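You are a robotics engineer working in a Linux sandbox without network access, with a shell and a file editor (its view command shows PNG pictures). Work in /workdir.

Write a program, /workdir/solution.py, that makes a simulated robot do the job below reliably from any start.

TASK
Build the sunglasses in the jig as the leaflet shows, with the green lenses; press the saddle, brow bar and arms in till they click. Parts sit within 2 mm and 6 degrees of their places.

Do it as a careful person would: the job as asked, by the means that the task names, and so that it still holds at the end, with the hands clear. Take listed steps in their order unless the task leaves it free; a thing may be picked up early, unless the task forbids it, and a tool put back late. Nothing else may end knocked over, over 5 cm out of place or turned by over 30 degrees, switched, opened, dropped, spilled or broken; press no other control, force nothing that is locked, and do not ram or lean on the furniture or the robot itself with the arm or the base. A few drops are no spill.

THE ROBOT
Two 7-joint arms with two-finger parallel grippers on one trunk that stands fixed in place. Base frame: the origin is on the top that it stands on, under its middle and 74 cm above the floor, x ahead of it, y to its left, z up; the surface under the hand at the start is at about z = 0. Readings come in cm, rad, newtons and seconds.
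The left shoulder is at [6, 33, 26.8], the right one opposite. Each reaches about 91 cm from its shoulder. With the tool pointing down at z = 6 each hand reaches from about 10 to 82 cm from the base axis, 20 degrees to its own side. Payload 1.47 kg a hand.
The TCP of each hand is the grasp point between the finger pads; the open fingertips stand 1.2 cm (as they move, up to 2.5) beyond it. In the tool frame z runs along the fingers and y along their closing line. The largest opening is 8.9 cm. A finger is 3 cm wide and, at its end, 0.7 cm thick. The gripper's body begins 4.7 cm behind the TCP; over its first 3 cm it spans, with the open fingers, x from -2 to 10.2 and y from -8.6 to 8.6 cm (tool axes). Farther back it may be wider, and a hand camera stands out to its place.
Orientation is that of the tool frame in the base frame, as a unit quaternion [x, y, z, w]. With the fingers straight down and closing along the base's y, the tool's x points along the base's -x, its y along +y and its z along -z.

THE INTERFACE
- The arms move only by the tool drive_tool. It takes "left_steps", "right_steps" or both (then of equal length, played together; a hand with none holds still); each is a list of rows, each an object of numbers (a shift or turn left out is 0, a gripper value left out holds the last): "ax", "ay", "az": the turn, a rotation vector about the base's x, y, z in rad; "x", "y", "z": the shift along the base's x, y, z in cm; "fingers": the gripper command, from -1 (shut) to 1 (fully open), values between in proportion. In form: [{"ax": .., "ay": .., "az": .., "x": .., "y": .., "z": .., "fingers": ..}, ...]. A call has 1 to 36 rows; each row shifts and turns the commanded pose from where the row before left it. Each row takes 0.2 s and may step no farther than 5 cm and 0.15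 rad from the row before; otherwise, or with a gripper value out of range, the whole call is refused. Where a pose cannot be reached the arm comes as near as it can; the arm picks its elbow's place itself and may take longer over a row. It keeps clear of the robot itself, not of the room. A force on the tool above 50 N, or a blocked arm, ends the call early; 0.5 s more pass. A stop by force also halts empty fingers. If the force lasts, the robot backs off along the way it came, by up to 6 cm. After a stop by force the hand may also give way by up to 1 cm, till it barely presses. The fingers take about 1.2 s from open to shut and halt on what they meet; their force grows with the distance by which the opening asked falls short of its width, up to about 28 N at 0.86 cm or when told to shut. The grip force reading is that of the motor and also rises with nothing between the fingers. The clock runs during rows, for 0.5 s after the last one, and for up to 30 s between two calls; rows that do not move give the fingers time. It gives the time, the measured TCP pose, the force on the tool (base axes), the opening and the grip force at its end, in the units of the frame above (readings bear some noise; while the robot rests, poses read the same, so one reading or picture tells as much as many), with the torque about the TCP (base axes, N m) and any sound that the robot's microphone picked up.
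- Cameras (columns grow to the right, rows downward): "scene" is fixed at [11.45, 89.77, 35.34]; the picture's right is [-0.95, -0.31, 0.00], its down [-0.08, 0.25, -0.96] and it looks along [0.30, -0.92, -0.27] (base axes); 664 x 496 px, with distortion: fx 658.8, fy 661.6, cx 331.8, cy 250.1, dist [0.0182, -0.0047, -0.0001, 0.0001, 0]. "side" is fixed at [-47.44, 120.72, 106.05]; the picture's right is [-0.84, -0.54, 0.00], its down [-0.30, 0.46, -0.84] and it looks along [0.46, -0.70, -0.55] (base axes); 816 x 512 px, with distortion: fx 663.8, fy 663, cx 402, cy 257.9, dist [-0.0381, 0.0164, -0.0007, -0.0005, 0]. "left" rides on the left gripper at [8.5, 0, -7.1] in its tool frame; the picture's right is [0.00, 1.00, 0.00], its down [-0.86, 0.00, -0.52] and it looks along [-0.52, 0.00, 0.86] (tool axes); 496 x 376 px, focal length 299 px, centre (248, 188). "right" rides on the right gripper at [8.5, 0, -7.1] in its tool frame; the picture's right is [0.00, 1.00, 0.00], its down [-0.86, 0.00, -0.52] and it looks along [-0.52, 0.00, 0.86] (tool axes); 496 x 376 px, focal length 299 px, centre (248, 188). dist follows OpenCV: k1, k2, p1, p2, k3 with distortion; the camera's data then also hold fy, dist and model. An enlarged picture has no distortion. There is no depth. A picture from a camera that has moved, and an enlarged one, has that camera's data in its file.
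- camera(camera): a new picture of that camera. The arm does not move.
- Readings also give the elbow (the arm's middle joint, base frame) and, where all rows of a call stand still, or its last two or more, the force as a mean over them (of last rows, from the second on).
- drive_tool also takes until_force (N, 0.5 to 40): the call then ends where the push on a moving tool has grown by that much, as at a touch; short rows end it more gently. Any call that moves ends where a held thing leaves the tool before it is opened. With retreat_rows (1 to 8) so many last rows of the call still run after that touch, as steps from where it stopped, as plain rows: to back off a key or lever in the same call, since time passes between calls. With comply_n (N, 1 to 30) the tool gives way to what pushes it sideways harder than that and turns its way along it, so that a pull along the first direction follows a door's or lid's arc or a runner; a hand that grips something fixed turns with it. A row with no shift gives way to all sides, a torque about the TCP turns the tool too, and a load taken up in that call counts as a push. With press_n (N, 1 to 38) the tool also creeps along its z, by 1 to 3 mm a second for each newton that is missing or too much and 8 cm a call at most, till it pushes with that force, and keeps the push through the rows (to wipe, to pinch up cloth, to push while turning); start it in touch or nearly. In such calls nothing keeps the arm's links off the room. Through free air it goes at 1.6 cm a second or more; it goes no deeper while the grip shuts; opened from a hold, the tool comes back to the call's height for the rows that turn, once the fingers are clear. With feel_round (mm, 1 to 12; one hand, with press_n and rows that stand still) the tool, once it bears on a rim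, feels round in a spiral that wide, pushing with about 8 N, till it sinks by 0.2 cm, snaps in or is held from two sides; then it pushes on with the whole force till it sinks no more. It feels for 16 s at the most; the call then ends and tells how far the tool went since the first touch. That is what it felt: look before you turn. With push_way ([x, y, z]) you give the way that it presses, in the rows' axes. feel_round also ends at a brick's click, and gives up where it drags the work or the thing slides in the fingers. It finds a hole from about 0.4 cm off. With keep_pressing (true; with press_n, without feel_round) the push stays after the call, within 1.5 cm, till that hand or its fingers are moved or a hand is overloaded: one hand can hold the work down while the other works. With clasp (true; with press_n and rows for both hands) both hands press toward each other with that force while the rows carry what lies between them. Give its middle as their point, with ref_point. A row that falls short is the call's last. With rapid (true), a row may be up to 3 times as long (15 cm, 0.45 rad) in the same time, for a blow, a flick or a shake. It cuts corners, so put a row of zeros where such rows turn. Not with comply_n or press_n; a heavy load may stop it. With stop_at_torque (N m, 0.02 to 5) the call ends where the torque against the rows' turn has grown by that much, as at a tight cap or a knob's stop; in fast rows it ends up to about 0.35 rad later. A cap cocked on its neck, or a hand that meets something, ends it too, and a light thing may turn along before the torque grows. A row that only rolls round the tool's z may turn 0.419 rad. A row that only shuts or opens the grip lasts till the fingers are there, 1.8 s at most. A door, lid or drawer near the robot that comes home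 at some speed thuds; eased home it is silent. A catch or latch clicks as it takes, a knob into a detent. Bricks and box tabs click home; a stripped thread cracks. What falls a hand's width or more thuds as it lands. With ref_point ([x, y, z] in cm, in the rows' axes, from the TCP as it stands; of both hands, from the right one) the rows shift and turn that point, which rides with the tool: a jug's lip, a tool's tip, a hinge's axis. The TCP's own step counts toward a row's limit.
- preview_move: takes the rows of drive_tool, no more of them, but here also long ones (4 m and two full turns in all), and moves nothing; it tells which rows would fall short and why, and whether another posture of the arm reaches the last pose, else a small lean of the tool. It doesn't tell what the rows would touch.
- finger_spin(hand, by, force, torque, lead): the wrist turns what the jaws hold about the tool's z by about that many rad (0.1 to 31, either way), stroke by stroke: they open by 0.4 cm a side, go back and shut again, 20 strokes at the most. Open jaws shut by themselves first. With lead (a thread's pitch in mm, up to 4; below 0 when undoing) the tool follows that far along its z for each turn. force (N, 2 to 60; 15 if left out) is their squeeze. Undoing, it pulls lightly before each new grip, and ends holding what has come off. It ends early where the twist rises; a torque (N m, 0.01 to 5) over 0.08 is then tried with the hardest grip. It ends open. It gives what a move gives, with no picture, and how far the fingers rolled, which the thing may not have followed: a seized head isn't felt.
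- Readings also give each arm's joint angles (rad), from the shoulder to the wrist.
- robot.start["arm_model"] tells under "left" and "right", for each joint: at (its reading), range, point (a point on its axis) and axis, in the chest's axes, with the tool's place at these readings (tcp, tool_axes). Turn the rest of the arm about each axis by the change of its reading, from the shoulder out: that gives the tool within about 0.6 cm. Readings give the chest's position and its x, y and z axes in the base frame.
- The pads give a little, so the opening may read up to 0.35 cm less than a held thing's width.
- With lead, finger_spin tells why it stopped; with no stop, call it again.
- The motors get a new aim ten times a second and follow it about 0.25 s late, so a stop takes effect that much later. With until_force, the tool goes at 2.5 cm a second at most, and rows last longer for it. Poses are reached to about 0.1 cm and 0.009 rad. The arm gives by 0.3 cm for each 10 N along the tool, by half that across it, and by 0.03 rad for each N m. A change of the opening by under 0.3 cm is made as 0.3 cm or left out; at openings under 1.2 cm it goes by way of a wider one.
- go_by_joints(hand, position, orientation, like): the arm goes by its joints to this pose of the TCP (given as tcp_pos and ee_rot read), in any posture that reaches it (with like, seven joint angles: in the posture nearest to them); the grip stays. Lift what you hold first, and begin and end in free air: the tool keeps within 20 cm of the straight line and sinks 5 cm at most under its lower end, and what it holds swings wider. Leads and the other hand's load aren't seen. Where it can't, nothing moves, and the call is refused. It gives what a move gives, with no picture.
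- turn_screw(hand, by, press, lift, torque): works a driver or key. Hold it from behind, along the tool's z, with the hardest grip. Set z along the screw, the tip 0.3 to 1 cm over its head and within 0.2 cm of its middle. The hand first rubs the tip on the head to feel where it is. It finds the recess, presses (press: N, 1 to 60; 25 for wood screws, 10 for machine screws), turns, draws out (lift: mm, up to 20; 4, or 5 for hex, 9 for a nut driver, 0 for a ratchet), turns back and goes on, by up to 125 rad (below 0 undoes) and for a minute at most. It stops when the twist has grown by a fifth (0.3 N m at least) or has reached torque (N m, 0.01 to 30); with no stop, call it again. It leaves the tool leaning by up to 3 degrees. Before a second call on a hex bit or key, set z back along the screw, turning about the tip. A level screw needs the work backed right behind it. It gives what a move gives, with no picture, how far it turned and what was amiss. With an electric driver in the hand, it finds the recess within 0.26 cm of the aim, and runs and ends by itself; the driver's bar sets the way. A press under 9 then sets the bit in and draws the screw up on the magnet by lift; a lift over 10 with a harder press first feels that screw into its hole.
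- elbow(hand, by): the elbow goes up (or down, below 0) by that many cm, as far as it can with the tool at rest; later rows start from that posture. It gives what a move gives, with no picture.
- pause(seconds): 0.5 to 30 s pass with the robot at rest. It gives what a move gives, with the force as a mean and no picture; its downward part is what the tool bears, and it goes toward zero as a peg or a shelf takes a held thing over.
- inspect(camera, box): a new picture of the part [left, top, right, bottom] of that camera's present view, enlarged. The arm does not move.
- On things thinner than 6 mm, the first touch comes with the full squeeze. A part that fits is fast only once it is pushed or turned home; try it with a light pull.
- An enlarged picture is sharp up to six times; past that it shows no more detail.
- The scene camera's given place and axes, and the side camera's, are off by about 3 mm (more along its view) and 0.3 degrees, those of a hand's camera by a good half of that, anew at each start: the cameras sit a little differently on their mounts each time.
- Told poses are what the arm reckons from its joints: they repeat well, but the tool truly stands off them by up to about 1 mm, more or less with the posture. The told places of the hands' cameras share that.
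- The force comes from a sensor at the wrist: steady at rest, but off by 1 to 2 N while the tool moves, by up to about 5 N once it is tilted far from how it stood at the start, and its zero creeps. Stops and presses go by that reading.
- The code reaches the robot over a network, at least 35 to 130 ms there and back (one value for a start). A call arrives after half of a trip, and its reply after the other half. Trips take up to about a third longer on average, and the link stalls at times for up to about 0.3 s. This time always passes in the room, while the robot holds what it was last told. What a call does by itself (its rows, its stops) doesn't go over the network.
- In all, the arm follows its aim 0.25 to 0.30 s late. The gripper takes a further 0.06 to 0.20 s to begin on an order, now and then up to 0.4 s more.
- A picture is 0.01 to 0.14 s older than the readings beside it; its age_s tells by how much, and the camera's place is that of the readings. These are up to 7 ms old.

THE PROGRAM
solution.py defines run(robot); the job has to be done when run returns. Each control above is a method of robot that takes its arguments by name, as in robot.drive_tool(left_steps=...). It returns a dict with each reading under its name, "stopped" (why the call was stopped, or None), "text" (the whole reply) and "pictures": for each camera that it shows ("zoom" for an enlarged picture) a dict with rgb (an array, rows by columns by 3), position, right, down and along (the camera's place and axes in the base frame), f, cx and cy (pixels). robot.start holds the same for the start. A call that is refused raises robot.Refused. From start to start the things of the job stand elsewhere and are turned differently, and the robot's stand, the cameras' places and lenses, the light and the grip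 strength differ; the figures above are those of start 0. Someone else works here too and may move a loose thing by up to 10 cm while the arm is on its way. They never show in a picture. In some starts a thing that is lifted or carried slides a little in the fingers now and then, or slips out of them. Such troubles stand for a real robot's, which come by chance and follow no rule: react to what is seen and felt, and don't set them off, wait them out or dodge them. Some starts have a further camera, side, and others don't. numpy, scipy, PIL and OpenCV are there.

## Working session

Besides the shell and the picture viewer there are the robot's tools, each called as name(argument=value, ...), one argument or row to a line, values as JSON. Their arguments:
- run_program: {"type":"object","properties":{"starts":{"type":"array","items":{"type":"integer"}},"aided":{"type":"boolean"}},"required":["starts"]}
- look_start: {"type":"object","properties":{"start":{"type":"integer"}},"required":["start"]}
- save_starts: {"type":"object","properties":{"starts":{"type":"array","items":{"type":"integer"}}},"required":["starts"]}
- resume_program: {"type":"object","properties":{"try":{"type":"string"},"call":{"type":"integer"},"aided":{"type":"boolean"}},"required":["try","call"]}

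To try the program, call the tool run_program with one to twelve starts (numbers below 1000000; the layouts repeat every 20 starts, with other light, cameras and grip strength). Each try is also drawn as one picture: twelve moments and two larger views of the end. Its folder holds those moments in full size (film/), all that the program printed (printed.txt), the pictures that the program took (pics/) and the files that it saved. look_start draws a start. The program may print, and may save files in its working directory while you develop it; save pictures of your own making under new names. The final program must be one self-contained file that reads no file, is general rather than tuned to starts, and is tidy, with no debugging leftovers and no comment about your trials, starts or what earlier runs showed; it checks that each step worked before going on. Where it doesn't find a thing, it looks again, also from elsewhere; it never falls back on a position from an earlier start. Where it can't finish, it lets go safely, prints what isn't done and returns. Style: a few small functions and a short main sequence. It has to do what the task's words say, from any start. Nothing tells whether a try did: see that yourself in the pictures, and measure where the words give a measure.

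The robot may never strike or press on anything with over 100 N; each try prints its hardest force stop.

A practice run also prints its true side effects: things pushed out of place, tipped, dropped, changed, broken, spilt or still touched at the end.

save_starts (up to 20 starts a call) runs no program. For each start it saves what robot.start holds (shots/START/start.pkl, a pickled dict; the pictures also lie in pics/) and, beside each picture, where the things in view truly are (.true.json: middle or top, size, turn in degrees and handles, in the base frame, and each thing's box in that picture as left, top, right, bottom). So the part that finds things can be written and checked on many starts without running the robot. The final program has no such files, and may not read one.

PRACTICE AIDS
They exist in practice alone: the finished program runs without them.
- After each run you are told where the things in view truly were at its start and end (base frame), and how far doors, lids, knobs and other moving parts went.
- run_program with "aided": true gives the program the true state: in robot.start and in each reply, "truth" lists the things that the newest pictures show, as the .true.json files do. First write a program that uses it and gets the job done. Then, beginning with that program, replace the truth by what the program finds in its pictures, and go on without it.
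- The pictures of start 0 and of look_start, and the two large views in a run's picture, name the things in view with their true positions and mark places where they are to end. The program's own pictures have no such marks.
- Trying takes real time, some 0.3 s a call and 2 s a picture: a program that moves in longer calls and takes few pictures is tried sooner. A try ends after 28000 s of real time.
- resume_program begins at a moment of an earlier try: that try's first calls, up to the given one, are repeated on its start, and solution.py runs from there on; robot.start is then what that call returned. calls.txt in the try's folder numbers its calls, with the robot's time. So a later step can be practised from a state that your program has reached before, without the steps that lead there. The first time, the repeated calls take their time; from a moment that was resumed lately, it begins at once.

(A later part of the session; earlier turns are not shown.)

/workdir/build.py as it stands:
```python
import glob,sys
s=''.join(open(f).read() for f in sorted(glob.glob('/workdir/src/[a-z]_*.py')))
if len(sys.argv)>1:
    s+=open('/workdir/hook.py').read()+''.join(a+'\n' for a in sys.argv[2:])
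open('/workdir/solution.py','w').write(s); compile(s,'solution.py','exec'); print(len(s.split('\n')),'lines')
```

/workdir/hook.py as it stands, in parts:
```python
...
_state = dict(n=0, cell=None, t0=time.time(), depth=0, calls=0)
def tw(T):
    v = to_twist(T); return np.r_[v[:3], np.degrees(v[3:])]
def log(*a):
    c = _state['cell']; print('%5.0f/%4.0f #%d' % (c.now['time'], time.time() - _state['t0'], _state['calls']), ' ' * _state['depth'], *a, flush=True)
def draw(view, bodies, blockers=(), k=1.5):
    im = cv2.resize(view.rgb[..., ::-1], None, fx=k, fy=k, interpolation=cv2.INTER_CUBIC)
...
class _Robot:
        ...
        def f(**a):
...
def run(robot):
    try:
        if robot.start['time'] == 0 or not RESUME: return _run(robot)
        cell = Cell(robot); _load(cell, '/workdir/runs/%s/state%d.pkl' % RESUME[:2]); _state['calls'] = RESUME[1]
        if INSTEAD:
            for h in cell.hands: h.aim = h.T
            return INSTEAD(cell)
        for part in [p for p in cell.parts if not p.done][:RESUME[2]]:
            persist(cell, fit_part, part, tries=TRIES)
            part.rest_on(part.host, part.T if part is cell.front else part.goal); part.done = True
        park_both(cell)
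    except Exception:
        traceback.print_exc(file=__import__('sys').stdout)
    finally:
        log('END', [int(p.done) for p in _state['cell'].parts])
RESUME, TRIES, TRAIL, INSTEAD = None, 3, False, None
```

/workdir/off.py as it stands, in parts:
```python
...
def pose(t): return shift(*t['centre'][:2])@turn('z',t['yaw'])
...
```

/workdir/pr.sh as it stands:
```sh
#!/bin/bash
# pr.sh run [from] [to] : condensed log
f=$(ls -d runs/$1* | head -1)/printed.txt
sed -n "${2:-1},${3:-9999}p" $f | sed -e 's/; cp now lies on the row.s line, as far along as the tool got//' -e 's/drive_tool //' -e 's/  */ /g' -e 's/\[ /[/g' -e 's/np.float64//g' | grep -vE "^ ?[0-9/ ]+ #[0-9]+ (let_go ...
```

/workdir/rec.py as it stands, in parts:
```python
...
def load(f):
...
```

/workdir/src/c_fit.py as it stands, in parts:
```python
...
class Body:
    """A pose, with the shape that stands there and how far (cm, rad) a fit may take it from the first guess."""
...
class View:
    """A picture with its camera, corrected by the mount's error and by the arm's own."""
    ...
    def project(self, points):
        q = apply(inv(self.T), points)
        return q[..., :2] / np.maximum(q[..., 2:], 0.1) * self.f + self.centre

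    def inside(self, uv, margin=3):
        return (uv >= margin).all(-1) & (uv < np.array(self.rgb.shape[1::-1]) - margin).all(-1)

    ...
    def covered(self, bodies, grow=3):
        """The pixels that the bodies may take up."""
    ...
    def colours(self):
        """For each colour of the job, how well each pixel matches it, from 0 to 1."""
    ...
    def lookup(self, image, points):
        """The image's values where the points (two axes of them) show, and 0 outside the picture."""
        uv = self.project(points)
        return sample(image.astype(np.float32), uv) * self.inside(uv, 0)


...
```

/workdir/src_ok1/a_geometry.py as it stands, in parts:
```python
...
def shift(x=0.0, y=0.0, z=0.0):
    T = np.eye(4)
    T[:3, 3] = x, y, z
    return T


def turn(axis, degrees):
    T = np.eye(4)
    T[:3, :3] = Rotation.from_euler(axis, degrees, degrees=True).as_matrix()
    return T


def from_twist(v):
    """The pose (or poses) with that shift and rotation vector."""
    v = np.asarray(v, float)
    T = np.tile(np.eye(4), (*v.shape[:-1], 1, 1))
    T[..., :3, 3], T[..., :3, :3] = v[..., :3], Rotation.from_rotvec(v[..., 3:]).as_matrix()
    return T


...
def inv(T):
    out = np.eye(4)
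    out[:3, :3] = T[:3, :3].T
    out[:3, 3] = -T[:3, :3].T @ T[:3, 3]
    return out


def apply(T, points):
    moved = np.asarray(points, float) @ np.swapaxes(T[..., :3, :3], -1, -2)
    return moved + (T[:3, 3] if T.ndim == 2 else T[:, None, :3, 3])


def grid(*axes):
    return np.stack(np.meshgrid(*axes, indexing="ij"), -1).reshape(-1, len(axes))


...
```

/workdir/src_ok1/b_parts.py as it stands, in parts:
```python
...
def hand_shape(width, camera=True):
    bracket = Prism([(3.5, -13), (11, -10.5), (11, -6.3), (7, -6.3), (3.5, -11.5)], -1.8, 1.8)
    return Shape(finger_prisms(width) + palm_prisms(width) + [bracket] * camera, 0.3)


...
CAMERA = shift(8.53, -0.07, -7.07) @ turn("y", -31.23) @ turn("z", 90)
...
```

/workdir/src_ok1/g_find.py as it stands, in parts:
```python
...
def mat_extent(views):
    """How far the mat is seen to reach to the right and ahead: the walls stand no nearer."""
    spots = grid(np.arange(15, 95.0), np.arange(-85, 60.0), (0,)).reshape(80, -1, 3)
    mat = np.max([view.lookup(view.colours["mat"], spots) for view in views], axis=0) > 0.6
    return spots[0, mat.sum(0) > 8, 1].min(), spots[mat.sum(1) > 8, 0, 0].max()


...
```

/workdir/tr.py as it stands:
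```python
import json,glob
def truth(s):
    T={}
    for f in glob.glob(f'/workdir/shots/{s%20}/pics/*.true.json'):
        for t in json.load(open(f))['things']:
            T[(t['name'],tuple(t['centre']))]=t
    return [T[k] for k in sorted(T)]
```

```bash
cd /workdir && python - <<'E'
s=open('hook.py').read()
s=s.replace("""c = _state['cell']; print('%5.0f/%4.0f #%d' % (c.now['time'], time.time() - _state['t0'], _state['calls']), ' ' * _state['depth'], *a, flush=True)""",
"""c = _state['cell']
    with open('log.txt', 'a') as f: print('%5.0f/%4.0f #%d' % (c.now['time'], time.time() - _state['t0'], _state['calls']), ' ' * _state['depth'], *a, file=f)""")
s=s.replace("""        log('END', [int(p.done) for p in _state['cell'].parts])""","""        log('END', [int(p.done) for p in _state['cell'].parts]); print('END', [int(p.done) for p in _state['cell'].parts], _state['calls'], 'calls', _state['cell'].clicks, 'clicks')""")
open('hook.py','w').write(s)
s=open('pr.sh').read().replace('printed.txt','log.txt')
open('pr.sh','w').write(s)
E
ls runs/040_start155 | head -20; python build.py dev "$(cat three.txt)"
```

```text
calls.txt
d001_front.jpg
d002_saddle.jpg
d003_front.jpg
d004_ready.jpg
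d005_front.jpg
d006_front.jpg
d007_front.jpg
d008_front.jpg
d009_lens.jpg
d010_ready.jpg
d011_lens.jpg
d012_lens.jpg
d013_lens.jpg
d014_lens.jpg
d015_lens.jpg
d016_ready.jpg
d017_lens.jpg
d018_lens.jpg
d019_lens.jpg
1740 lines
```

run_program(
  starts=[160,162,163,165,166,168,172,177],
)

```text
start 160: the program ran to its end; ended at 571 s after 404 calls; force stops 0; side effects: none; picture: runs/043_start160/film.png
truly, at the start (base frame, cm): frame front middle [29.3, 35.3, 3.1], turned -106.0 degrees; green lens middle [24.2, -20.4, 3.4], turned -88.0 degrees; green lens middle [35.8, -20.0, 3.4], turned -88.0 degrees; nose saddle middle [39.6, 21.0, 1.5], turned -125.0 degrees; brow bar middle [36.5, 33.2, 2.9], turned -106.0 degrees; temple arm middle [33.2, -30.3, 3.2], turned -88.0 degrees; temple arm middle [33.4, -36.5, 3.2], turned -88.0 degrees; yellow lens middle [41.6, -19.9, 3.4], turned -88.0 degrees; sunglasses leaflet middle [62.9, 0.5, 13.3], turned -90.0 degrees; left sunglasses parts board middle [36.0, 33.4, 2.1], turned -106.0 degrees; yellow lens middle [30.0, -20.2, 3.4], turned -88.0 degrees; frame jig middle [35.9, 0.5, 2.9], turned -90.0 degrees; right sunglasses parts board middle [33.3, -28.3, 2.1], turned -88.0 degrees
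truly, at the end (base frame, cm): frame front middle [30.4, 0.5, 3.7], turned -90.0 degrees; green lens middle [29.9, 4.0, 4.1], turned 90.0 degrees; green lens middle [29.9, -2.9, 4.1], turned -90.0 degrees; nose saddle middle [30.2, 0.6, 4.2], turned -88.0 degrees; brow bar middle [29.9, 0.5, 5.9], turned -90.0 degrees; temple arm middle [37.2, 7.4, 5.2], turned -90.0 degrees; temple arm middle [37.1, -6.3, 5.2], turned -90.0 degrees; yellow lens middle [30.0, -20.2, 3.4], turned -88.0 degrees; yellow lens middle [41.6, -19.8, 3.4], turned -88.0 degrees; right sunglasses parts board middle [33.2, -28.2, 2.1], turned -88.0 degrees; left sunglasses parts board middle [36.0, 33.4, 2.1], turned -106.0 degrees
Trouble: the nose saddle could not be gripped in a way that suits its seat
END [1, 1, 1, 1, 1, 1, 1] 404 calls 4 clicks

start 162: the program ran to its end; ended at 493 s after 372 calls; force stops 0; side effects: none; picture: runs/043_start162/film.png
truly, at the start (base frame, cm): frame front middle [25.7, 29.4, 3.1], turned 88.0 degrees; green lens middle [21.9, -17.4, 3.4], turned -87.0 degrees; green lens middle [33.5, -16.7, 3.4], turned -87.0 degrees; nose saddle middle [40.6, 32.9, 1.5], turned -128.0 degrees; brow bar middle [31.9, 28.4, 2.9], turned -101.0 degrees; temple arm middle [31.2, -27.0, 3.2], turned -87.0 degrees; temple arm middle [31.5, -33.2, 3.2], turned -87.0 degrees; yellow lens middle [39.3, -16.3, 3.4], turned -87.0 degrees; yellow lens middle [27.7, -17.0, 3.4], turned -87.0 degrees; sunglasses leaflet middle [58.0, 1.6, 13.3], turned -89.0 degrees; left sunglasses parts board middle [31.4, 28.5, 2.1], turned -101.0 degrees; right sunglasses parts board middle [31.2, -25.0, 2.1], turned -87.0 degrees; frame jig middle [30.9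, 0.5, 2.9], turned -90.0 degrees
truly, at the end (base frame, cm): frame front middle [25.4, 0.5, 3.7], turned -90.0 degrees; green lens middle [24.9, 3.9, 4.1], turned 90.0 degrees; green lens middle [24.9, -2.9, 4.1], turned -90.0 degrees; nose saddle middle [25.2, 0.5, 4.2], turned -90.0 degrees; brow bar middle [24.9, 0.5, 5.9], turned -90.0 degrees; temple arm middle [32.1, 7.4, 5.2], turned -90.0 degrees; temple arm middle [32.1, -6.4, 5.2], turned -91.0 degrees; yellow lens middle [27.7, -17.0, 3.4], turned -87.0 degrees; yellow lens middle [39.2, -16.3, 3.4], turned -87.0 degrees; right sunglasses parts board middle [31.1, -24.9, 2.1], turned -87.0 degrees; left sunglasses parts board middle [31.3, 28.5, 2.1], turned -101.0 degrees
END [1, 1, 1, 1, 1, 1, 1] 372 calls 4 clicks

start 163: the program ran to its end; ended at 554 s after 395 calls; force stops 0; side effects: none; picture: runs/043_start163/film.png
truly, at the start (base frame, cm): frame front middle [39.7, 24.9, 1.9], turned -172.0 degrees; green lens middle [26.6, -8.3, 3.4], turned -86.0 degrees; green lens middle [38.2, -7.4, 3.4], turned -86.0 degrees; nose saddle middle [31.3, 37.2, 1.5], turned -5.0 degrees; brow bar middle [37.0, 38.5, 2.9], turned -83.0 degrees; temple arm middle [36.1, -17.8, 3.2], turned -86.0 degrees; temple arm middle [36.6, -23.9, 3.2], turned -86.0 degrees; yellow lens middle [44.0, -7.0, 3.4], turned -86.0 degrees; yellow lens middle [32.4, -7.8, 3.4], turned -86.0 degrees; right sunglasses parts board middle [36.1, -15.8, 2.1], turned -86.0 degrees; frame jig middle [35.9, 10.5, 2.9], turned -90.0 degrees; sunglasses leaflet middle [62.7, 9.7, 13.3], turned -88.0 degrees; left sunglasses parts board middle [36.5, 38.5, 2.1], turned -83.0 degrees
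truly, at the end (base frame, cm): frame front middle [30.4, 10.5, 3.7], turned -90.0 degrees; green lens middle [29.9, 13.9, 4.1], turned 90.0 degrees; green lens middle [29.9, 7.1, 4.1], turned -90.0 degrees; nose saddle middle [30.1, 10.5, 4.2], turned -91.0 degrees; brow bar middle [29.9, 10.5, 5.9], turned -90.0 degrees; temple arm middle [37.1, 17.3, 5.2], turned -90.0 degrees; temple arm middle [37.1, 3.6, 5.2], turned -91.0 degrees; yellow lens middle [32.4, -7.9, 3.4], turned -85.0 degrees; right sunglasses parts board middle [36.1, -15.8, 2.1], turned -85.0 degrees; yellow lens middle [44.0, -7.0, 3.4], turned -85.0 degrees; left sunglasses parts board middle [36.5, 38.5, 2.1], turned -83.0 degrees; frame jig middle [35.9, 10.5, 2.9], turned -90.0 degrees
END [1, 1, 1, 1, 1, 1, 1] 395 calls 4 clicks

start 165: the program ran to its end; ended at 490 s after 361 calls; force stops 0; side effects: none; picture: runs/043_start165/film.png
truly, at the start (base frame, cm): frame front middle [23.9, 34.7, 3.1], turned -97.0 degrees; green lens middle [18.9, -17.0, 3.4], turned -86.0 degrees; green lens middle [30.5, -16.2, 3.4], turned -86.0 degrees; nose saddle middle [39.0, 37.9, 1.5], turned 59.0 degrees; brow bar middle [31.3, 33.8, 2.9], turned -97.0 degrees; temple arm middle [28.3, -26.6, 3.2], turned -86.0 degrees; temple arm middle [28.7, -32.8, 3.2], turned -86.0 degrees; yellow lens middle [36.3, -15.8, 3.4], turned -86.0 degrees; left sunglasses parts board middle [30.8, 33.9, 2.1], turned -97.0 degrees; yellow lens middle [24.7, -16.6, 3.4], turned -86.0 degrees; sunglasses leaflet middle [57.7, 8.3, 13.3], turned -90.0 degrees; frame jig middle [30.9, 5.5, 2.9], turned -90.0 degrees; right sunglasses parts board middle [28.3, -24.6, 2.1], turned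 -86.0 degrees
truly, at the end (base frame, cm): frame front middle [25.5, 5.5, 3.7], turned -90.0 degrees; green lens middle [25.0, 2.1, 4.1], turned -90.0 degrees; green lens middle [25.0, 9.0, 4.1], turned 90.0 degrees; nose saddle middle [25.2, 5.5, 4.2], turned -90.0 degrees; brow bar middle [24.9, 5.5, 5.9], turned -90.0 degrees; temple arm middle [32.2, 12.4, 5.2], turned -90.0 degrees; temple arm middle [32.2, -1.3, 5.2], turned -90.0 degrees; yellow lens middle [24.6, -16.6, 3.4], turned -86.0 degrees; yellow lens middle [36.2, -15.7, 3.4], turned -86.0 degrees; left sunglasses parts board middle [30.8, 33.9, 2.1], turned -97.0 degrees; right sunglasses parts board middle [28.1, -24.5, 2.1], turned -86.0 degrees; frame jig middle [30.9, 5.5, 2.9], turned -90.0 degrees
END [1, 1, 1, 1, 1, 1, 1] 361 calls 4 clicks

start 166: the program ran to its end; ended at 578 s after 384 calls; force stops 0; side effects: none; picture: runs/043_start166/film.png
truly, at the start (base frame, cm): frame front middle [30.9, 39.1, 3.1], turned -87.0 degrees; green lens middle [26.2, -6.6, 3.4], turned -103.0 degrees; green lens middle [37.6, -9.1, 3.4], turned -103.0 degrees; nose saddle middle [49.1, 33.5, 1.5], turned 99.0 degrees; brow bar middle [38.4, 39.5, 2.9], turned -87.0 degrees; temple arm middle [32.5, -18.4, 3.2], turned -103.0 degrees; temple arm middle [31.2, -24.5, 3.2], turned -103.0 degrees; sunglasses leaflet middle [62.9, 15.1, 13.3], turned -91.0 degrees; yellow lens middle [43.2, -10.4, 3.4], turned -103.0 degrees; left sunglasses parts board middle [37.9, 39.5, 2.1], turned -87.0 degrees; yellow lens middle [31.9, -7.8, 3.4], turned -103.0 degrees; frame jig middle [35.9, 10.5, 2.9], turned -90.0 degrees; right sunglasses parts board middle [33.1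, -16.5, 2.1], turned -103.0 degrees
truly, at the end (base frame, cm): frame front middle [30.5, 10.5, 3.7], turned -90.0 degrees; green lens middle [30.0, 13.9, 4.1], turned 90.0 degrees; green lens middle [29.9, 7.1, 4.1], turned -90.0 degrees; nose saddle middle [30.2, 10.5, 4.2], turned -90.0 degrees; brow bar middle [29.9, 10.5, 5.9], turned -90.0 degrees; temple arm middle [37.2, 17.2, 5.2], turned -91.0 degrees; temple arm middle [37.2, 3.6, 5.2], turned -90.0 degrees; yellow lens middle [31.8, -7.9, 3.4], turned -102.0 degrees; right sunglasses parts board middle [33.0, -16.5, 2.1], turned -102.0 degrees; yellow lens middle [43.2, -10.4, 3.4], turned -102.0 degrees; left sunglasses parts board middle [37.8, 39.5, 2.1], turned -87.0 degrees; frame jig middle [35.9, 10.5, 2.9], turned -90.0 degrees
Trouble: the nose saddle could not be gripped in a way that suits its seat
END [1, 1, 1, 1, 1, 1, 1] 384 calls 4 clicks

start 168: the program ran to its end; ended at 575 s after 410 calls; force stops 0; side effects: none; picture: runs/043_start168/film.png
truly, at the start (base frame, cm): frame front middle [32.9, 33.1, 3.1], turned 107.0 degrees; green lens middle [22.9, -20.6, 3.4], turned -91.0 degrees; green lens middle [34.5, -20.9, 3.4], turned -91.0 degrees; nose saddle middle [49.0, 36.6, 1.5], turned -37.0 degrees; brow bar middle [38.2, 30.6, 2.9], turned -89.0 degrees; temple arm middle [31.3, -31.0, 3.2], turned -91.0 degrees; temple arm middle [31.2, -37.2, 3.2], turned -91.0 degrees; yellow lens middle [40.3, -21.1, 3.4], turned -91.0 degrees; left sunglasses parts board middle [37.7, 30.6, 2.1], turned -89.0 degrees; yellow lens middle [28.7, -20.8, 3.4], turned -91.0 degrees; sunglasses leaflet middle [62.9, 0.5, 13.3], turned -90.0 degrees;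 frame jig middle [35.9, 0.5, 2.9], turned -90.0 degrees; right sunglasses parts board middle [31.5, -29.0, 2.1], turned -91.0 degrees
truly, at the end (base frame, cm): frame front middle [30.5, 0.5, 3.7], turned -90.0 degrees; green lens middle [29.9, 4.0, 4.1], turned 90.0 degrees; green lens middle [29.9, -2.9, 4.1], turned -90.0 degrees; nose saddle middle [30.2, 0.5, 4.2], turned -90.0 degrees; brow bar middle [29.9, 0.5, 5.9], turned -90.0 degrees; temple arm middle [37.2, 7.4, 5.2], turned -90.0 degrees; temple arm middle [37.2, -6.3, 5.2], turned -90.0 degrees; yellow lens middle [28.6, -20.8, 3.4], turned -91.0 degrees; yellow lens middle [40.2, -21.1, 3.4], turned -91.0 degrees; right sunglasses parts board middle [31.5, -29.1, 2.1], turned -91.0 degrees; left sunglasses parts board middle [37.7, 30.6, 2.1], turned -89.0 degrees
Trouble: the nose saddle could not be gripped in a way that suits its seat
END [1, 1, 1, 1, 1, 1, 1] 410 calls 4 clicks

start 172: the program ran to its end; ended at 323 s after 207 calls; force stops 0; side effects: none; picture: runs/043_start172/film.png
truly, at the start (base frame, cm): frame front middle [37.4, 17.9, 1.0], turned -148.0 degrees; green lens middle [24.7, -24.3, 3.4], turned -74.0 degrees; green lens middle [35.9, -21.2, 3.4], turned -74.0 degrees; nose saddle middle [26.6, 26.6, 1.5], turned 157.0 degrees; brow bar middle [30.1, 30.4, 2.9], turned -64.0 degrees; temple arm middle [35.8, -31.8, 3.2], turned -74.0 degrees; temple arm middle [37.5, -37.7, 3.2], turned -74.0 degrees; yellow lens middle [41.5, -19.6, 3.4], turned -74.0 degrees; yellow lens middle [30.3, -22.7, 3.4], turned -74.0 degrees; right sunglasses parts board middle [35.4, -29.8, 2.1], turned -74.0 degrees; frame jig middle [35.9, 0.5,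 2.9], turned -90.0 degrees; sunglasses leaflet middle [62.6, 1.6, 13.3], turned -91.0 degrees; left sunglasses parts board middle [29.7, 30.2, 2.1], turned -64.0 degrees
truly, at the end (base frame, cm): frame front middle [30.5, 0.5, 3.7], turned -90.0 degrees; green lens middle [30.0, -2.9, 4.1], turned -90.0 degrees; green lens middle [30.0, 3.9, 4.1], turned 90.0 degrees; nose saddle middle [28.5, 4.7, 2.3], turned -94.0 degrees; brow bar middle [30.1, 30.4, 2.9], turned -64.0 degrees; temple arm middle [35.8, -31.8, 3.2], turned -74.0 degrees; temple arm middle [37.4, -37.7, 3.2], turned -74.0 degrees; yellow lens middle [30.3, -22.7, 3.4], turned -74.0 degrees; yellow lens middle [41.4, -19.6, 3.4], turned -74.0 degrees; left sunglasses parts board middle [29.7, 30.2, 2.1], turned -64.0 degrees; right sunglasses parts board middle [35.4, -29.8, 2.1], turned -74.0 degrees
Trouble: the nose saddle slipped out of the fingers
Trouble: the fingers met something on their way to the nose saddle
Trouble: there is no room to grip the nose saddle
Trouble: the fingers met something on their way to the nose saddle
Not done: nose saddle, brow bar, temple arm, temple arm
END [1, 1, 1, 0, 0, 0, 0] 207 calls 0 clicks

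start 177: the program ran to its end; ended at 7 s after 8 calls; force stops 0; side effects: none; picture: runs/043_start177/film.png
truly, at the start (base frame, cm): frame front middle [31.2, 14.9, 0.5], turned -170.0 degrees; green lens middle [23.2, -19.7, 3.4], turned -80.0 degrees; green lens middle [34.6, -17.6, 3.4], turned -80.0 degrees; nose saddle middle [33.1, 22.5, 1.5], turned 81.0 degrees; brow bar middle [37.8, 30.0, 2.9], turned -96.0 degrees; temple arm middle [33.5, -28.1, 3.2], turned -80.0 degrees; temple arm middle [34.7, -34.2, 3.2], turned -80.0 degrees; yellow lens middle [40.3, -16.5, 3.4], turned -80.0 degrees; yellow lens middle [28.9, -18.6, 3.4], turned -80.0 degrees; sunglasses leaflet middle [62.0, -6.8, 13.3], turned -91.0 degrees; right sunglasses parts board middle [33.3, -26.1, 2.1], turned -80.0 degrees; left sunglasses parts board middle [37.3, 30.0, 2.1], turned -96.0 degrees; frame jig middle [35.9, 0.5, 2.9], turned -90.0 degrees
truly, at the end (base frame, cm): frame front middle [31.2, 14.9, 0.5], turned -170.0 degrees; green lens middle [23.2, -19.7, 3.4], turned -80.0 degrees; green lens middle [34.6, -17.6, 3.4], turned -80.0 degrees; nose saddle middle [33.1, 22.5, 1.5], turned 81.0 degrees; brow bar middle [37.8, 30.0, 2.9], turned -96.0 degrees; temple arm middle [33.5, -28.1, 3.2], turned -80.0 degrees; temple arm middle [34.7, -34.2, 3.2], turned -80.0 degrees; yellow lens middle [28.9, -18.6, 3.4], turned -80.0 degrees; yellow lens middle [40.3, -16.5, 3.4], turned -80.0 degrees; left sunglasses parts board middle [37.3, 30.0, 2.1], turned -96.0 degrees; right sunglasses parts board middle [33.3, -26.1, 2.1], turned -80.0 degrees; frame jig middle [35.9, 0.5, 2.9], turned -90.0 degrees
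Trouble: the jig, a board or the leaflet was not found
Trouble: the jig, a board or the leaflet was not found
Trouble: the jig, a board or the leaflet was not found
Not done: frame front, green lens, green lens, nose saddle, brow bar, temple arm, temple arm
END [0, 0, 0, 0, 0, 0, 0] 8 calls 0 clicks
```

```bash
cd /workdir && ls runs/043_start177/pics; cat mont.py; python mont.py 2 1.5 n $(ls runs/043_start177/pics/*.png | tail -2)
```

```text
000_left.json
000_left.png
000_right.json
000_right.png
000_scene.json
000_scene.png
000_side.json
000_side.png
003_left.json
003_left.png
004_right.json
004_right.png
005_left.json
005_left.png
007_right.json
007_right.png
008_left.json
008_left.png
009_right.json
009_right.png
import sys,cv2,numpy as np
def mont(out,cols,files,scale=1,flip=False):
    ims=[]
    for f in files:
        im=cv2.imread(f)
        if flip: im=im[::-1,::-1].copy()
        im=cv2.resize(im,None,fx=scale,fy=scale,interpolation=cv2.INTER_CUBIC if scale>1 else cv2.INTER_AREA)
        cv2.putText(im,f.split('/')[-1][:-4],(4,16),0,0.55,(0,0,255),2); ims.append(im)
    H=max(i.shape[0] for i in ims); W=max(i.shape[1] for i in ims)
    rows=(len(ims)+cols-1)//cols
    m=np.zeros((rows*H,cols*W,3),np.uint8)
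    for k,i in enumerate(ims): m[k//cols*H:k//cols*H+i.shape[0],k%cols*W:k%cols*W+i.shape[1]]=i
    cv2.imwrite(out,m)
if __name__=='__main__':
    mont('/workdir/v/a.png',int(sys.argv[1]),sys.argv[4:],float(sys.argv[2]),sys.argv[3]=='f')
```

View /workdir/v/a.png

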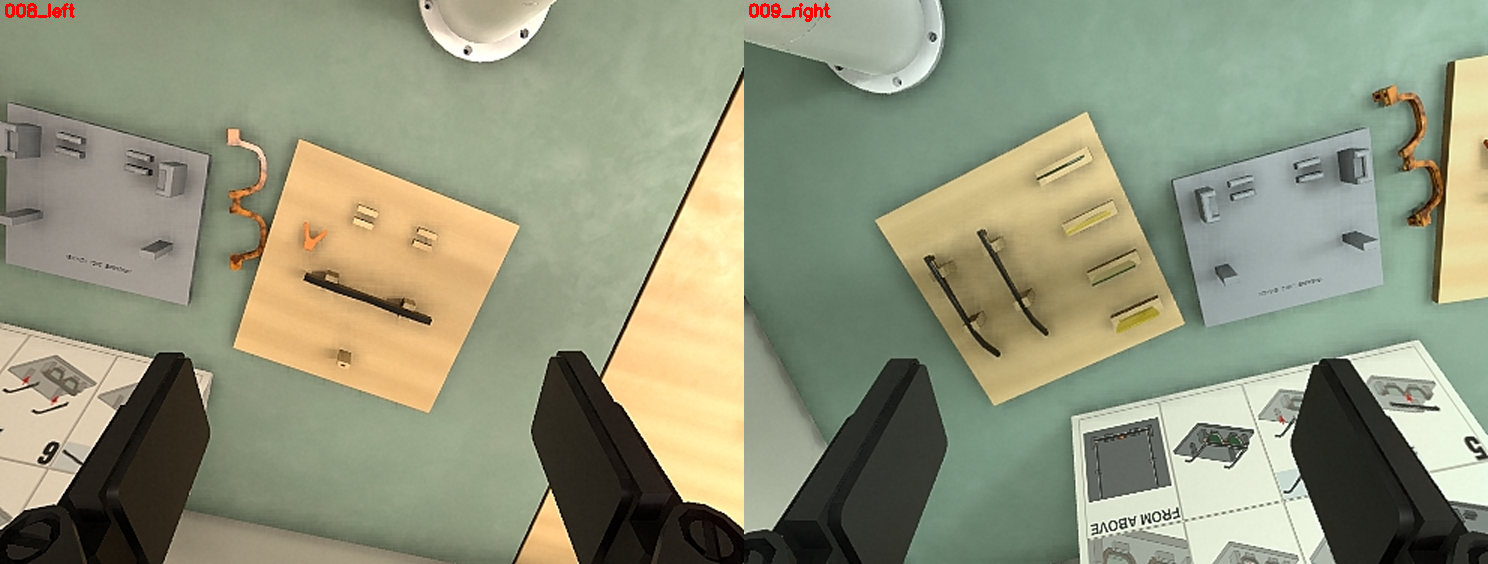

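```bash
cd /workdir && cat rec.py off.py; cat runs/043_start177/pics/008_left.json; ls runs | wc -l; ls shots | head -50 | tr '\n' ' '
```

```text
"""load a recorded recognise() call"""
from off import *
import off
_base=None
def load(f):
    d=pickle.load(open(f,'rb')); r=Fake(0); c=Cell(r); r.cell=c; r.hold={}
    things=[c.table,c.jig,c.left_board,c.right_board,*c.hands,*c.parts]
    for b,T in zip(things[:4],d['T']): b.T=T
    c.leaflet=Body(LEAFLET,d['T'][4]); c.right_wall,c.far_wall=d['walls']
    c.spares=[Part('spare lens',LENS_KIND,None,None) for _ in range(2)]
    for h,m,a,(T,q,w) in zip(c.hands,d['mounts'],d['aims'],d['hands']):
        h.mount.T=m; h.aim=a; r.put(h.side,T,q); r.now[h.side+'_width']=w
    c.now=r.now
    for p,(b,rel,cl,dn) in zip(c.parts+c.spares,d['parts']): p.base,p.relative,p.clicked,p.done=None if b is None else things[b],rel,cl,dn
    V=[]
    for v in d.get('views',[]):
        t=v['told']; pic=dict(rgb=cv2.imdecode(v['png'],1),f=v['f'],cx=v['centre'][0]+.5,cy=v['centre'][1]+.5,position=t[:3,3],right=t[:3,0],down=t[:3,1],along=t[:3,2])
        V.append(View(pic,Body(None,v['mount'],[.2]*3+[.003]*3),[Body(hand_shape(w,False),T) for w,T in v['hands']]))
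    return c,c.parts[d['part']] if 'part' in d else None,V,d
def draw(view,bodies,blockers=(),k=1,mask=None):
    im=view.rgb[...,::-1].copy()
    if mask is not None: im[mask>0]=im[mask>0]*.4+np.array([255,0,255])*.6
    im=cv2.resize(im,None,fx=k,fy=k,interpolation=cv2.INTER_CUBIC)
    for b in bodies:
        s=Sighting(view,b,(*bodies,*blockers),0.02)
        if not len(s.points): continue
        for uv,n,c in zip(s.uv,s.normal,s.contour):
            t=n[::-1]*[1,-1]; p=(uv+.5)*k-.5
            cv2.line(im,tuple(np.round((p-1.5*t)*16).astype(int)),tuple(np.round((p+1.5*t)*16).astype(int)),(0,255,0) if c else (255,255,0),1,cv2.LINE_AA,4)
    return im[::-1,::-1].copy()
def sheet(ims,cols,names=None,out='/workdir/v/a.png'):
    H=max(i.shape[0] for i in ims); W=max(i.shape[1] for i in ims)
    m=np.zeros(((len(ims)+cols-1)//cols*H,cols*W,3),np.uint8)
    for k,i in enumerate(ims):
        if names: cv2.putText(i,str(names[k]),(4,14),0,0.5,(0,0,255),2)
        m[k//cols*H:k//cols*H+i.shape[0],k%cols*W:k%cols*W+i.shape[1]]=i
    cv2.imwrite(out,m)
"""offline planner harness: kinematic robot, true poses"""
import glob,pickle,time,sys,types
for f in sorted(glob.glob('/workdir/src/[a-z]_*.py')): exec(compile(open(f).read(),f,'exec'))
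from tr import truth
np.set_printoptions(precision=2,suppress=True,linewidth=200)
def tw(T):
    v=to_twist(T); return np.r_[v[:3],np.degrees(v[3:])]
def pose(t): return shift(*t['centre'][:2])@turn('z',t['yaw'])
class Refused(Exception): pass
class Fake:
    Refused=Refused
    def __init__(s,n):
        s.start=pickle.load(open(f'/workdir/shots/{n%20}/start.pkl','rb')); s.start.pop('pictures'); s.start['text']=''; s.now=dict(s.start); s.jumps=0
    def put(s,side,T,q):
        s.now=dict(s.now); s.now[side+'_tcp_pos']=T[:3,3]; s.now[side+'_ee_rot']=Rotation.from_matrix(T[:3,:3]).as_quat(); s.now[side+'_joint angles']=q
    def go_by_joints(s,hand,position,orientation,like):
        T=shift(*position); T[:3,:3]=Rotation.from_quat(orientation).as_matrix(); s.put(hand,T,np.array(like)); s.jumps+=1; return s.now
    def drive_tool(s,**a):
        side='left' if 'left_steps' in a else 'right'; h=s.cell.hands[side=='right']; T=h.T; q=h.joints
        for r in a[side+'_steps']:
            p=T[:3,3]+[r['x'],r['y'],r['z']]; T=from_twist([0,0,0,r['ax'],r['ay'],r['az']])@T; T[:3,3]=p
            q,ok=h.chain.solve(T,q); q=q[0]
            if not ok[0]: print('   !! unreachable row',side)
            if 'fingers' in r: s.now=dict(s.now); s.now[side+'_width']=max((r['fingers']+1)*WIDE_OPEN/2,getattr(s,'hold',{}).get(side,0))
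        s.put(side,T,q); return s.now
def world(n):
    r=Fake(n); c=Cell(r); r.cell=c; r.hold={}; T={t['name']:t for t in truth(n)}
    c.jig.T=pose(T['frame jig']); c.left_board.T=pose(T['left sunglasses parts board']); c.right_board.T=pose(T['right sunglasses parts board'])
    c.leaflet=Body(LEAFLET,pose(T['sunglasses leaflet'])@turn('z',90)@shift(-9.65)); c.right_wall=c.jig.T[1,3]-59.5; c.far_wall=c.jig.T[0,3]+38
    c.brow.rest_on(c.left_board,c.left_board.T@shift(0,.5,2.6))
    for t,x in zip(c.temples,(8.2,2)): t.rest_on(c.right_board,c.right_board.T@shift(x,-6.48,3.6)@turn('z',90))
    c.spares=[Part('spare',LENS_KIND,None,None) for _ in 'ab']
    for p,y in zip(c.lenses+c.spares,(-8.85,2.75,-3.05,8.55)): p.rest_on(c.right_board,c.right_board.T@shift(-8.17,y,1.5))
    for p in c.front,c.saddle:
        t=T[p.name]; P=pickle.load(open('/workdir/v/poses.pkl','rb')).get((n%20,p.name))
        if P is None: P=shift(*t['centre'])@turn('z',t['yaw'])@turn('x',t['tilt'])@shift(*-p.shape.middle)
        p.rest_on(c.table,P)
    return c
{"position": [21.93, 26.02, 48.47], "right": [-0.2542, 0.9672, -0.0003], "down": [0.9209, 0.2421, 0.3055], "along": [0.2955, 0.0774, -0.9522], "f": 298.8, "cx": 248.0, "cy": 188.0, "age_s": 0.016}78
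0 1 10 11 12 13 14 15 16 17 18 19 2 3 4 5 6 7 8 9 
```

```bash
cd /workdir && cat > t_sv.py <<'E'
from rec import *
import json,os,re
def view(f):
    d=json.load(open(f[:-4]+'.json')); d['rgb']=cv2.imread(f)[...,::-1].copy()
    v=View(d,Body(None,np.eye(4))); v.hands=[Body(hand_shape(8.9,False),v.told@inv(CAMERA))]; return v
def surveys():
    seen=set()
    for r in sorted(glob.glob('runs/*'),reverse=True):
        n=int(r.split('start')[1].split('_')[0]) if 'start' in r else None
        L=[f for f in sorted(glob.glob(r+'/pics/*_left.png')) if '000' not in f[-12:]]; R=[f for f in sorted(glob.glob(r+'/pics/*_right.png')) if '000' not in f[-13:]]
        if not L or not R or n in seen or not os.path.exists(r+'/pics/000_left.png'): continue
        V=[view(L[0]),view(R[0])]
        if V[0].told[2,3]<45 or V[1].told[2,3]<45: continue
        seen.add(n); yield n,r,V
if __name__=='__main__':
  def fp(views,face,size,xs,ys):
    side = np.linspace(-1, 1, 7)
    ring = np.r_[grid(side, (-1, 1), (0,)), grid((-1, 1), side, (0,))]
    inner, outer = (apply(face, ring * [size[0] / 2 + d, size[1] / 2 + d, 0]) for d in (-0.8, 0.8))
    poses = from_twist(grid(np.arange(*xs), np.arange(*ys), (0,), (0,), (0,), np.radians(np.arange(-132, -47, 4))))
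    score = np.zeros(len(poses))
    for view in views:
        mat = cv2.GaussianBlur((view.colours["mat"] - 0.5) * ~view.covered(view.hands), (0, 0), 2)
        score += (view.lookup(mat, apply(poses, outer)) - view.lookup(mat, apply(poses, inner))).mean(1)
    return poses[score.argmax()],score.max()
  for n,r,V in surveys():
    T={t['name']:t for t in truth(n)}
    jig,s=fp(V,shift(z=1.3), (20, 17), (18, 48), (-16, 22)); x,y=jig[:2,3]; out=[(s,jig,'frame jig')]
    for ys,nm in ((y + 18, y + 46),'left'), ((y - 46, y - 18),'right'):
        P,s=fp(V,shift(z=1.2), (25, 25), (x - 16, x + 17), ys); out.append((s,P,nm+' sunglasses parts board'))
    P,s=fp(V,shift(0, 9.65, 13.25) @ turn("x", 53.9), (42, 32.8), (x + 8, x + 28), (y - 14, y + 15)); out.append((s,P@shift(0,9.65),'sunglasses leaflet'))
    print(n,r[5:8],*['%.2f %s'%(s,np.round(tw(inv(pose(T[nm]))@P)[[0,1,5]]).astype(int)) for s,P,nm in out],mat_extent(V)-np.array([y,x]))
E
python t_sv.py
```

```text
177 043 1.69 [ 0  0 -2] 1.07 [0 0 0] 0.95 [0 0 0] 0.26 [ 1  1 -1] [-76.  51.]
172 043 1.65 [0 0 2] 0.98 [0 0 0] 0.88 [ 0  0 -2] 0.52 [ 0  0 -1] [-60.  38.]
168 043 1.64 [0 0 2] 1.22 [1 0 1] 0.89 [ 0  0 -1] 0.51 [ 0  1 -2] [-60.  39.]
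166 043 1.72 [0 0 2] 0.90 [ 1  0 -1] 1.17 [ 0  0 -1] 0.52 [ 0  0 -1] [-59.  38.]
165 043 1.77 [ 0  0 -2] 1.06 [0 0 1] 0.89 [ 0  0 -2] 0.54 [0 0 2] [-60.  39.]
163 043 1.83 [0 0 2] 0.77 [ 1  0 -1] 1.14 [ 0  0 -2] 0.46 [0 0 0] [-60.  39.]
162 043 1.63 [0 0 2] 1.26 [1 0 1] 0.95 [ 0  0 -1] 0.57 [0 1 1] [-60.  38.]
160 043 1.73 [0 0 2] 1.12 [0 0 2] 0.89 [0 0 0] 0.50 [0 1 2] [-60.  39.]
156 040 1.63 [0 0 2] 1.08 [0 0 1] 0.91 [0 0 0] 0.53 [ 0  0 -2] [-60.  38.]
155 040 1.72 [ 0  0 -2] 0.93 [1 0 1] 0.86 [0 0 2] 0.47 [-1  0  2] [-60.  39.]
144 040 1.46 [ 0  0 -2] 1.20 [0 0 1] 0.80 [0 0 2] 0.53 [-1  0  1] [-60.  38.]
141 040 1.67 [ 0  0 -2] 1.22 [1 0 0] 0.82 [0 0 1] 0.49 [ 0  1 -3] [-59.  39.]
136 039 1.60 [0 0 2] 1.03 [0 0 1] 0.98 [0 0 0] 0.57 [0 1 2] [-59.  38.]
135 039 1.69 [ 0  0 -2] 0.97 [1 0 1] 0.92 [0 0 2] 0.49 [ 0  0 -2] [-60.  38.]
124 039 1.40 [0 0 2] 1.22 [0 0 1] 0.77 [ 0 -1 -2] 0.54 [0 0 1] [-60.  38.]
121 039 1.73 [ 0  0 -2] 1.27 [0 0 0] 0.87 [0 0 1] 0.57 [0 1 1] [-60.  46.]
115 036 1.74 [0 0 2] 0.97 [0 1 1] 0.91 [ 0  0 -2] 0.49 [0 1 2] [-59.  39.]
112 036 1.61 [0 0 2] 1.03 [0 0 0] 0.84 [ 0  0 -2] 0.49 [ 1  0 -1] [-60.  38.]
106 036 1.73 [0 0 2] 0.82 [ 0  0 -1] 0.88 [ 0  0 -1] 0.48 [ 0  1 -1] [-59.  39.]
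101 036 1.60 [ 0  0 -2] 1.34 [1 0 0] 0.88 [0 0 1] 0.50 [0 1 1] [-60.  39.]
0 027 1.69 [ 0  0 -2] 1.10 [0 0 2] 0.93 [0 0 0] 0.50 [-1  1  2] [-60.  39.]
59 020 1.70 [0 0 2] 1.10 [ 0  1 -3] 1.05 [-1  1 -1] 0.56 [-1  0  2] [-59.  39.]
57 020 1.72 [0 0 2] 1.07 [0 0 0] 1.21 [0 0 0] 0.47 [ 1  1 -1] [-59.  39.]
56 020 1.83 [0 0 2] 0.90 [0 0 1] 1.09 [-1  0  0] 0.65 [ 0  0 -2] [-59.  38.]
55 020 1.66 [0 0 2] 0.88 [ 0  1 -3] 1.11 [0 1 2] 0.58 [0 1 2] [-59.  39.]
52 020 1.66 [0 0 2] 1.08 [0 0 0] 0.94 [ 0  1 -2] 0.58 [ 0  0 -1] [-59.  39.]
51 020 1.71 [ 0  0 -2] 1.20 [1 0 0] 1.11 [-1  0  1] 0.50 [-1  0  0] [-60.  38.]
50 020 1.72 [0 0 2] 1.06 [ 0  0 -1] 1.18 [-1  0  1] 0.53 [ 0  1 -1] [-60.  39.]
48 020 1.81 [0 0 2] 1.07 [0 0 1] 0.95 [ 0  0 -1] 0.57 [0 1 2] [-60.  39.]
47 020 1.70 [0 0 2] 1.17 [ 0  1 -1] 0.86 [ 0 -1  1] 0.68 [0 0 0] [-59.  38.]
45 020 1.81 [0 0 2] 1.01 [0 0 1] 1.10 [-1  0 -2] 0.54 [0 0 2] [-60.  38.]
44 020 1.73 [ 0  0 -2] 1.12 [0 1 1] 0.92 [0 0 2] 0.47 [-1  0  1] [-59.  39.]
42 020 1.65 [ 0  0 -2] 0.99 [1 0 1] 1.22 [ 0  0 -1] 0.58 [0 0 1] [-60.  39.]
29 019 1.75 [ 0  0 -2] 1.01 [1 0 1] 1.25 [0 0 0] 0.64 [ 0  0 -2] [-59.  39.]
28 019 1.74 [0 0 2] 1.14 [1 0 1] 1.07 [ 0  0 -1] 0.53 [0 1 2] [-58.  38.]
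27 019 1.66 [0 0 2] 1.21 [ 0  0 -1] 0.87 [ 1 -1  1] 0.72 [0 0 0] [-60.  38.]
26 019 1.59 [0 0 2] 0.70 [ 1  0 -1] 1.32 [ 0  0 -1] 0.41 [-1  0 -1] [-58.  38.]
25 019 1.78 [0 0 2] 0.97 [0 0 1] 1.15 [-1  0 -2] 0.50 [0 0 2] [-60.  38.]
24 019 1.71 [0 0 2] 1.17 [0 0 1] 0.94 [-1  0  2] 0.55 [-1  0  1] [-59.  38.]
23 019 1.57 [0 0 2] 0.72 [ 0 -1 -1] 1.25 [-1  0  2] 0.50 [0 0 0] [-60.  39.]
22 019 1.69 [0 0 2] 1.04 [0 1 1] 1.10 [ 0  0 -1] 0.59 [0 1 1] [-59.  38.]
21 019 1.69 [ 0  0 -2] 1.24 [1 0 0] 1.25 [-1  0  1] 0.32 [1 1 1] [-59.  42.]
20 019 1.68 [ 0  0 -2] 0.99 [ 0  0 -2] 1.09 [0 0 0] 0.54 [0 1 2] [-60.  41.]
```

```bash
cd /workdir && cat > t_wb.py <<'E'
from t_sv import *
for n,r,V in surveys():
    T={t['name']:t for t in truth(n)}; J=pose(T['frame jig']); row=[]
    for v in V:
        L=np.log(cv2.GaussianBlur(v.rgb.astype(np.float32),(0,0),1)+6)
        def med(P):
            uv=v.project(P); ok=v.inside(uv); uv=uv[ok].astype(int); ok=~v.covered(v.hands)[uv[:,1],uv[:,0]]; c=L[uv[ok,1],uv[ok,0]]
            if len(c)<3: return np.zeros(3)
            return np.r_[np.median(c[:,0]-c[:,1]),np.median(2*c[:,1]-c[:,0]-c[:,2]),np.median(c[:,1])]
        jig=med(apply(J,grid(np.arange(-9,9.),np.arange(-3,7.),(1.3,))))
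        mat=med(grid(np.arange(12,18.),np.arange(-25,45.),(0,)))
        row+=[jig,mat]
    print(n,*row)
E
python t_wb.py
```

```text
177 [0.04 0.01 5.08] [-0.06  0.24  5.16] [-0.07  0.08  5.13] [-0.18  0.31  5.1 ]
172 [ 0.02 -0.03  5.04] [-0.09  0.19  5.14] [ 0.04 -0.03  5.32] [-0.08  0.2   5.25]
168 [ 0.   -0.03  5.11] [-0.11  0.19  5.07] [0.02 0.01 5.19] [-0.1   0.24  5.14]
166 [ 0.05 -0.01  5.  ] [-0.06  0.22  4.96] [ 0.06 -0.01  5.08] [-0.06  0.23  5.  ]
165 [0.03 0.02 5.16] [-0.09  0.25  5.12] [0.01 0.01 5.01] [-0.1   0.24  4.96]
163 [ 0.04 -0.03  5.14] [-0.07  0.2   5.12] [ 0.04 -0.04  5.03] [-0.07  0.19  4.93]
162 [ 0.03 -0.    5.08] [-0.1   0.24  5.13] [ 0.04 -0.03  5.25] [-0.07  0.21  5.16]
160 [ 0.03 -0.01  5.12] [-0.08  0.22  5.15] [ 0.02 -0.02  5.22] [-0.09  0.21  5.2 ]
156 [ 0.03 -0.03  4.98] [-0.07  0.19  4.93] [ 0.02 -0.07  5.11] [-0.09  0.15  5.03]
155 [ 0.09 -0.08  5.  ] [-0.02  0.15  5.03] [ 0.04 -0.04  5.11] [-0.08  0.19  5.07]
144 [ 0.08 -0.05  4.93] [-0.04  0.18  4.96] [ 0.03 -0.    5.01] [-0.08  0.23  4.99]
141 [ 0.07 -0.01  4.96] [-0.05  0.22  4.97] [0.05 0.01 5.26] [-0.07  0.25  5.25]
136 [0.02 0.01 5.07] [-0.08  0.23  5.07] [0.01 0.02 5.3 ] [-0.1   0.24  5.2 ]
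135 [-0.01 -0.01  4.82] [-0.13  0.22  4.82] [ 0.   -0.02  5.17] [-0.11  0.22  5.11]
124 [ 0.07 -0.01  5.14] [-0.05  0.22  5.19] [ 0.05 -0.    5.2 ] [-0.06  0.23  5.21]
121 [0.01 0.01 4.95] [-0.1   0.24  5.01] [-0.03  0.02  5.17] [-0.14  0.26  5.15]
115 [ 0.05 -0.01  5.22] [-0.06  0.22  5.19] [ 0.03 -0.02  5.28] [-0.08  0.21  5.27]
112 [ 0.07 -0.04  5.18] [-0.04  0.19  5.17] [ 0.06 -0.02  5.29] [-0.05  0.21  5.28]
106 [ 0.06 -0.02  5.11] [-0.05  0.21  5.14] [ 0.03 -0.    5.46] [-0.08  0.23  5.35]
101 [-0.01 -0.01  5.1 ] [-0.12  0.22  5.12] [-0.02 -0.    5.2 ] [-0.13  0.23  5.16]
0 [ 0.   -0.05  4.94] [-0.1   0.18  5.03] [-0.01 -0.04  5.07] [-0.12  0.19  5.05]
59 [ 0.05 -0.02  5.07] [-0.06  0.21  5.03] [ 0.04 -0.02  5.23] [-0.07  0.21  5.2 ]
57 [0.01 0.02 5.1 ] [-0.1   0.25  5.06] [0.04 0.01 5.27] [-0.07  0.24  5.2 ]
56 [ 0.03 -0.05  5.1 ] [-0.08  0.18  5.02] [ 0.03 -0.03  5.39] [-0.08  0.2   5.29]
55 [0.02 0.01 5.05] [-0.09  0.24  5.08] [0.02 0.01 5.22] [-0.09  0.24  5.18]
52 [ 0.08 -0.02  5.05] [-0.03  0.21  5.06] [0.04 0.   5.18] [-0.07  0.23  5.15]
51 [ 0.06 -0.02  5.12] [-0.05  0.21  5.12] [ 0.07 -0.02  5.16] [-0.04  0.21  5.14]
50 [ 0.05 -0.    4.99] [-0.06  0.23  5.02] [0.06 0.02 5.19] [-0.05  0.25  5.13]
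48 [-0.    0.02  4.99] [-0.12  0.26  4.99] [0.03 0.02 5.15] [-0.08  0.26  5.06]
47 [ 0.09 -0.02  5.2 ] [-0.03  0.22  5.2 ] [ 0.06 -0.01  5.19] [-0.05  0.23  5.14]
45 [ 0.04 -0.02  5.08] [-0.08  0.21  5.02] [-0.01 -0.    5.19] [-0.12  0.22  5.15]
44 [ 0.07 -0.02  4.99] [-0.05  0.22  5.03] [0.04 0.   5.1 ] [-0.07  0.24  5.08]
42 [ 0.01 -0.05  5.04] [-0.11  0.19  4.99] [ 0.05 -0.04  5.24] [-0.05  0.19  5.18]
29 [ 0.03 -0.01  5.29] [-0.08  0.22  5.31] [0.01 0.   5.16] [-0.1   0.23  5.11]
28 [ 0.02 -0.03  5.11] [-0.1   0.21  5.06] [ 0.04 -0.01  5.11] [-0.07  0.22  5.06]
27 [ 0.04 -0.01  5.02] [-0.07  0.23  5.02] [ 0.02 -0.01  5.15] [-0.09  0.22  5.12]
26 [ 0.09 -0.03  4.81] [-0.02  0.21  4.88] [ 0.05 -0.03  4.86] [-0.06  0.2   4.84]
25 [ 0.05 -0.01  5.17] [-0.06  0.22  5.13] [ 0.05 -0.01  5.23] [-0.06  0.21  5.19]
24 [ 0.05 -0.04  4.91] [-0.07  0.2   4.97] [ 0.03 -0.02  5.02] [-0.09  0.21  5.01]
23 [ 0.04 -0.04  5.04] [-0.07  0.19  5.07] [ 0.02 -0.01  5.22] [-0.08  0.21  5.25]
22 [ 0.08 -0.03  5.05] [-0.04  0.21  5.01] [ 0.08 -0.02  5.24] [-0.03  0.21  5.15]
21 [-0.03  0.06  5.11] [-0.14  0.3   5.05] [0.04 0.03 5.25] [-0.07  0.27  5.18]
20 [-0.01  0.05  5.09] [-0.12  0.28  5.05] [0.05 0.04 5.16] [-0.06  0.27  5.11]
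```

```bash
cd /workdir && n=$(grep -n "===== nose saddle" runs/043_start172/log.txt | head -1 | cut -d: -f1); W=200 ./pr.sh 043_start172 $n
```

```text
 230/ 255 #151 ===== nose saddle state 151
 244/ 263 #159 seen d023_saddle [0.81] (array([26.65, 26.55, 1.59]), 'low 1.28', array([-0.05, 0. , -0.04, -1.06, 0.13, 0.84]))
 244/ 266 #159 left grasp 1 w1.02 open 2.42 tilt 18
 255/ 271 #163 coverage 0.95 d024_ready
 259/ 273 #165 width 1.0
 261/ 279 #168 >> go_by_joints {} stopped (left hand): the held thing left the tool; cp is now the measured one [33.61 1.99 13.56] [0. 0. -0.6]
 265/ 279 #168 !!!!! TROUBLE the nose saddle slipped out of the fingers
 265/ 279 #168 survey 
 271/ 284 #172 jig [35.88 0.52 -90.24] L [29.57 30.19 -64.31] R [35.27 -29.74 -74.47] leaf [53. 2. -2.] -59.0 74.0
 271/ 284 #172 ===== nose saddle state 172
 278/ 290 #178 seen d025_saddle [0.0, 0.72] (array([28.34, 4.75, 2.39]), 'low 1.52', '')
 278/ 293 #178 left grasp 28 w0.52 open 1.22 tilt 10
 287/ 298 #182 coverage 0.99 d026_ready
 287/ 299 #183 >> {'until_force': 4} stopped in row 3 (left hand): FORCE [27.91 3.71 7.68] [0.3 -0.3 0.6]
 288/ 299 #183 !!!!! TROUBLE the fingers met something on their way to the nose saddle
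 288/ 299 #183 survey 
 293/ 304 #188 jig [35.88 0.57 -90.25] L [29.59 30.17 -64.3 ] R [35.27 -29.75 -74.48] leaf [53. 2. -2.] -59.0 74.0
 293/ 304 #188 ===== nose saddle state 188
 299/ 308 #192 seen d027_saddle [0.75] (array([28.38, 4.69, 2.37]), 'low 1.49', array([0.05, -0.05, -0.05, 0.01, 0.05, 0.22]))
 299/ 309 #192 !!!!! TROUBLE there is no room to grip the nose saddle
 299/ 309 #192 survey 
 303/ 313 #195 jig [35.88 0.52 -90.26] L [29.55 30.21 -64.26] R [35.27 -29.75 -74.48] leaf [53. 2. -2.] -59.0 74.0
 303/ 313 #195 ===== nose saddle state 195
 308/ 316 #199 seen d028_saddle [0.74] (array([28.34, 4.7 , 2.36]), 'low 1.48', array([0.01, 0.05, 0. , -0.08, 0.2 , -0.01]))
 308/ 320 #199 left grasp 28 w0.52 open 1.22 tilt 10
 317/ 324 #203 coverage 0.96 d029_ready
 317/ 325 #204 >> {'until_force': 4} stopped in row 2 (left hand): FORCE [27.92 3.69 7.66] [0. -0.6 0.7]
 318/ 325 #204 !!!!! TROUBLE the fingers met something on their way to the nose saddle
 323/ 328 #207 END [1, 1, 1, 0, 0, 0, 0]
```

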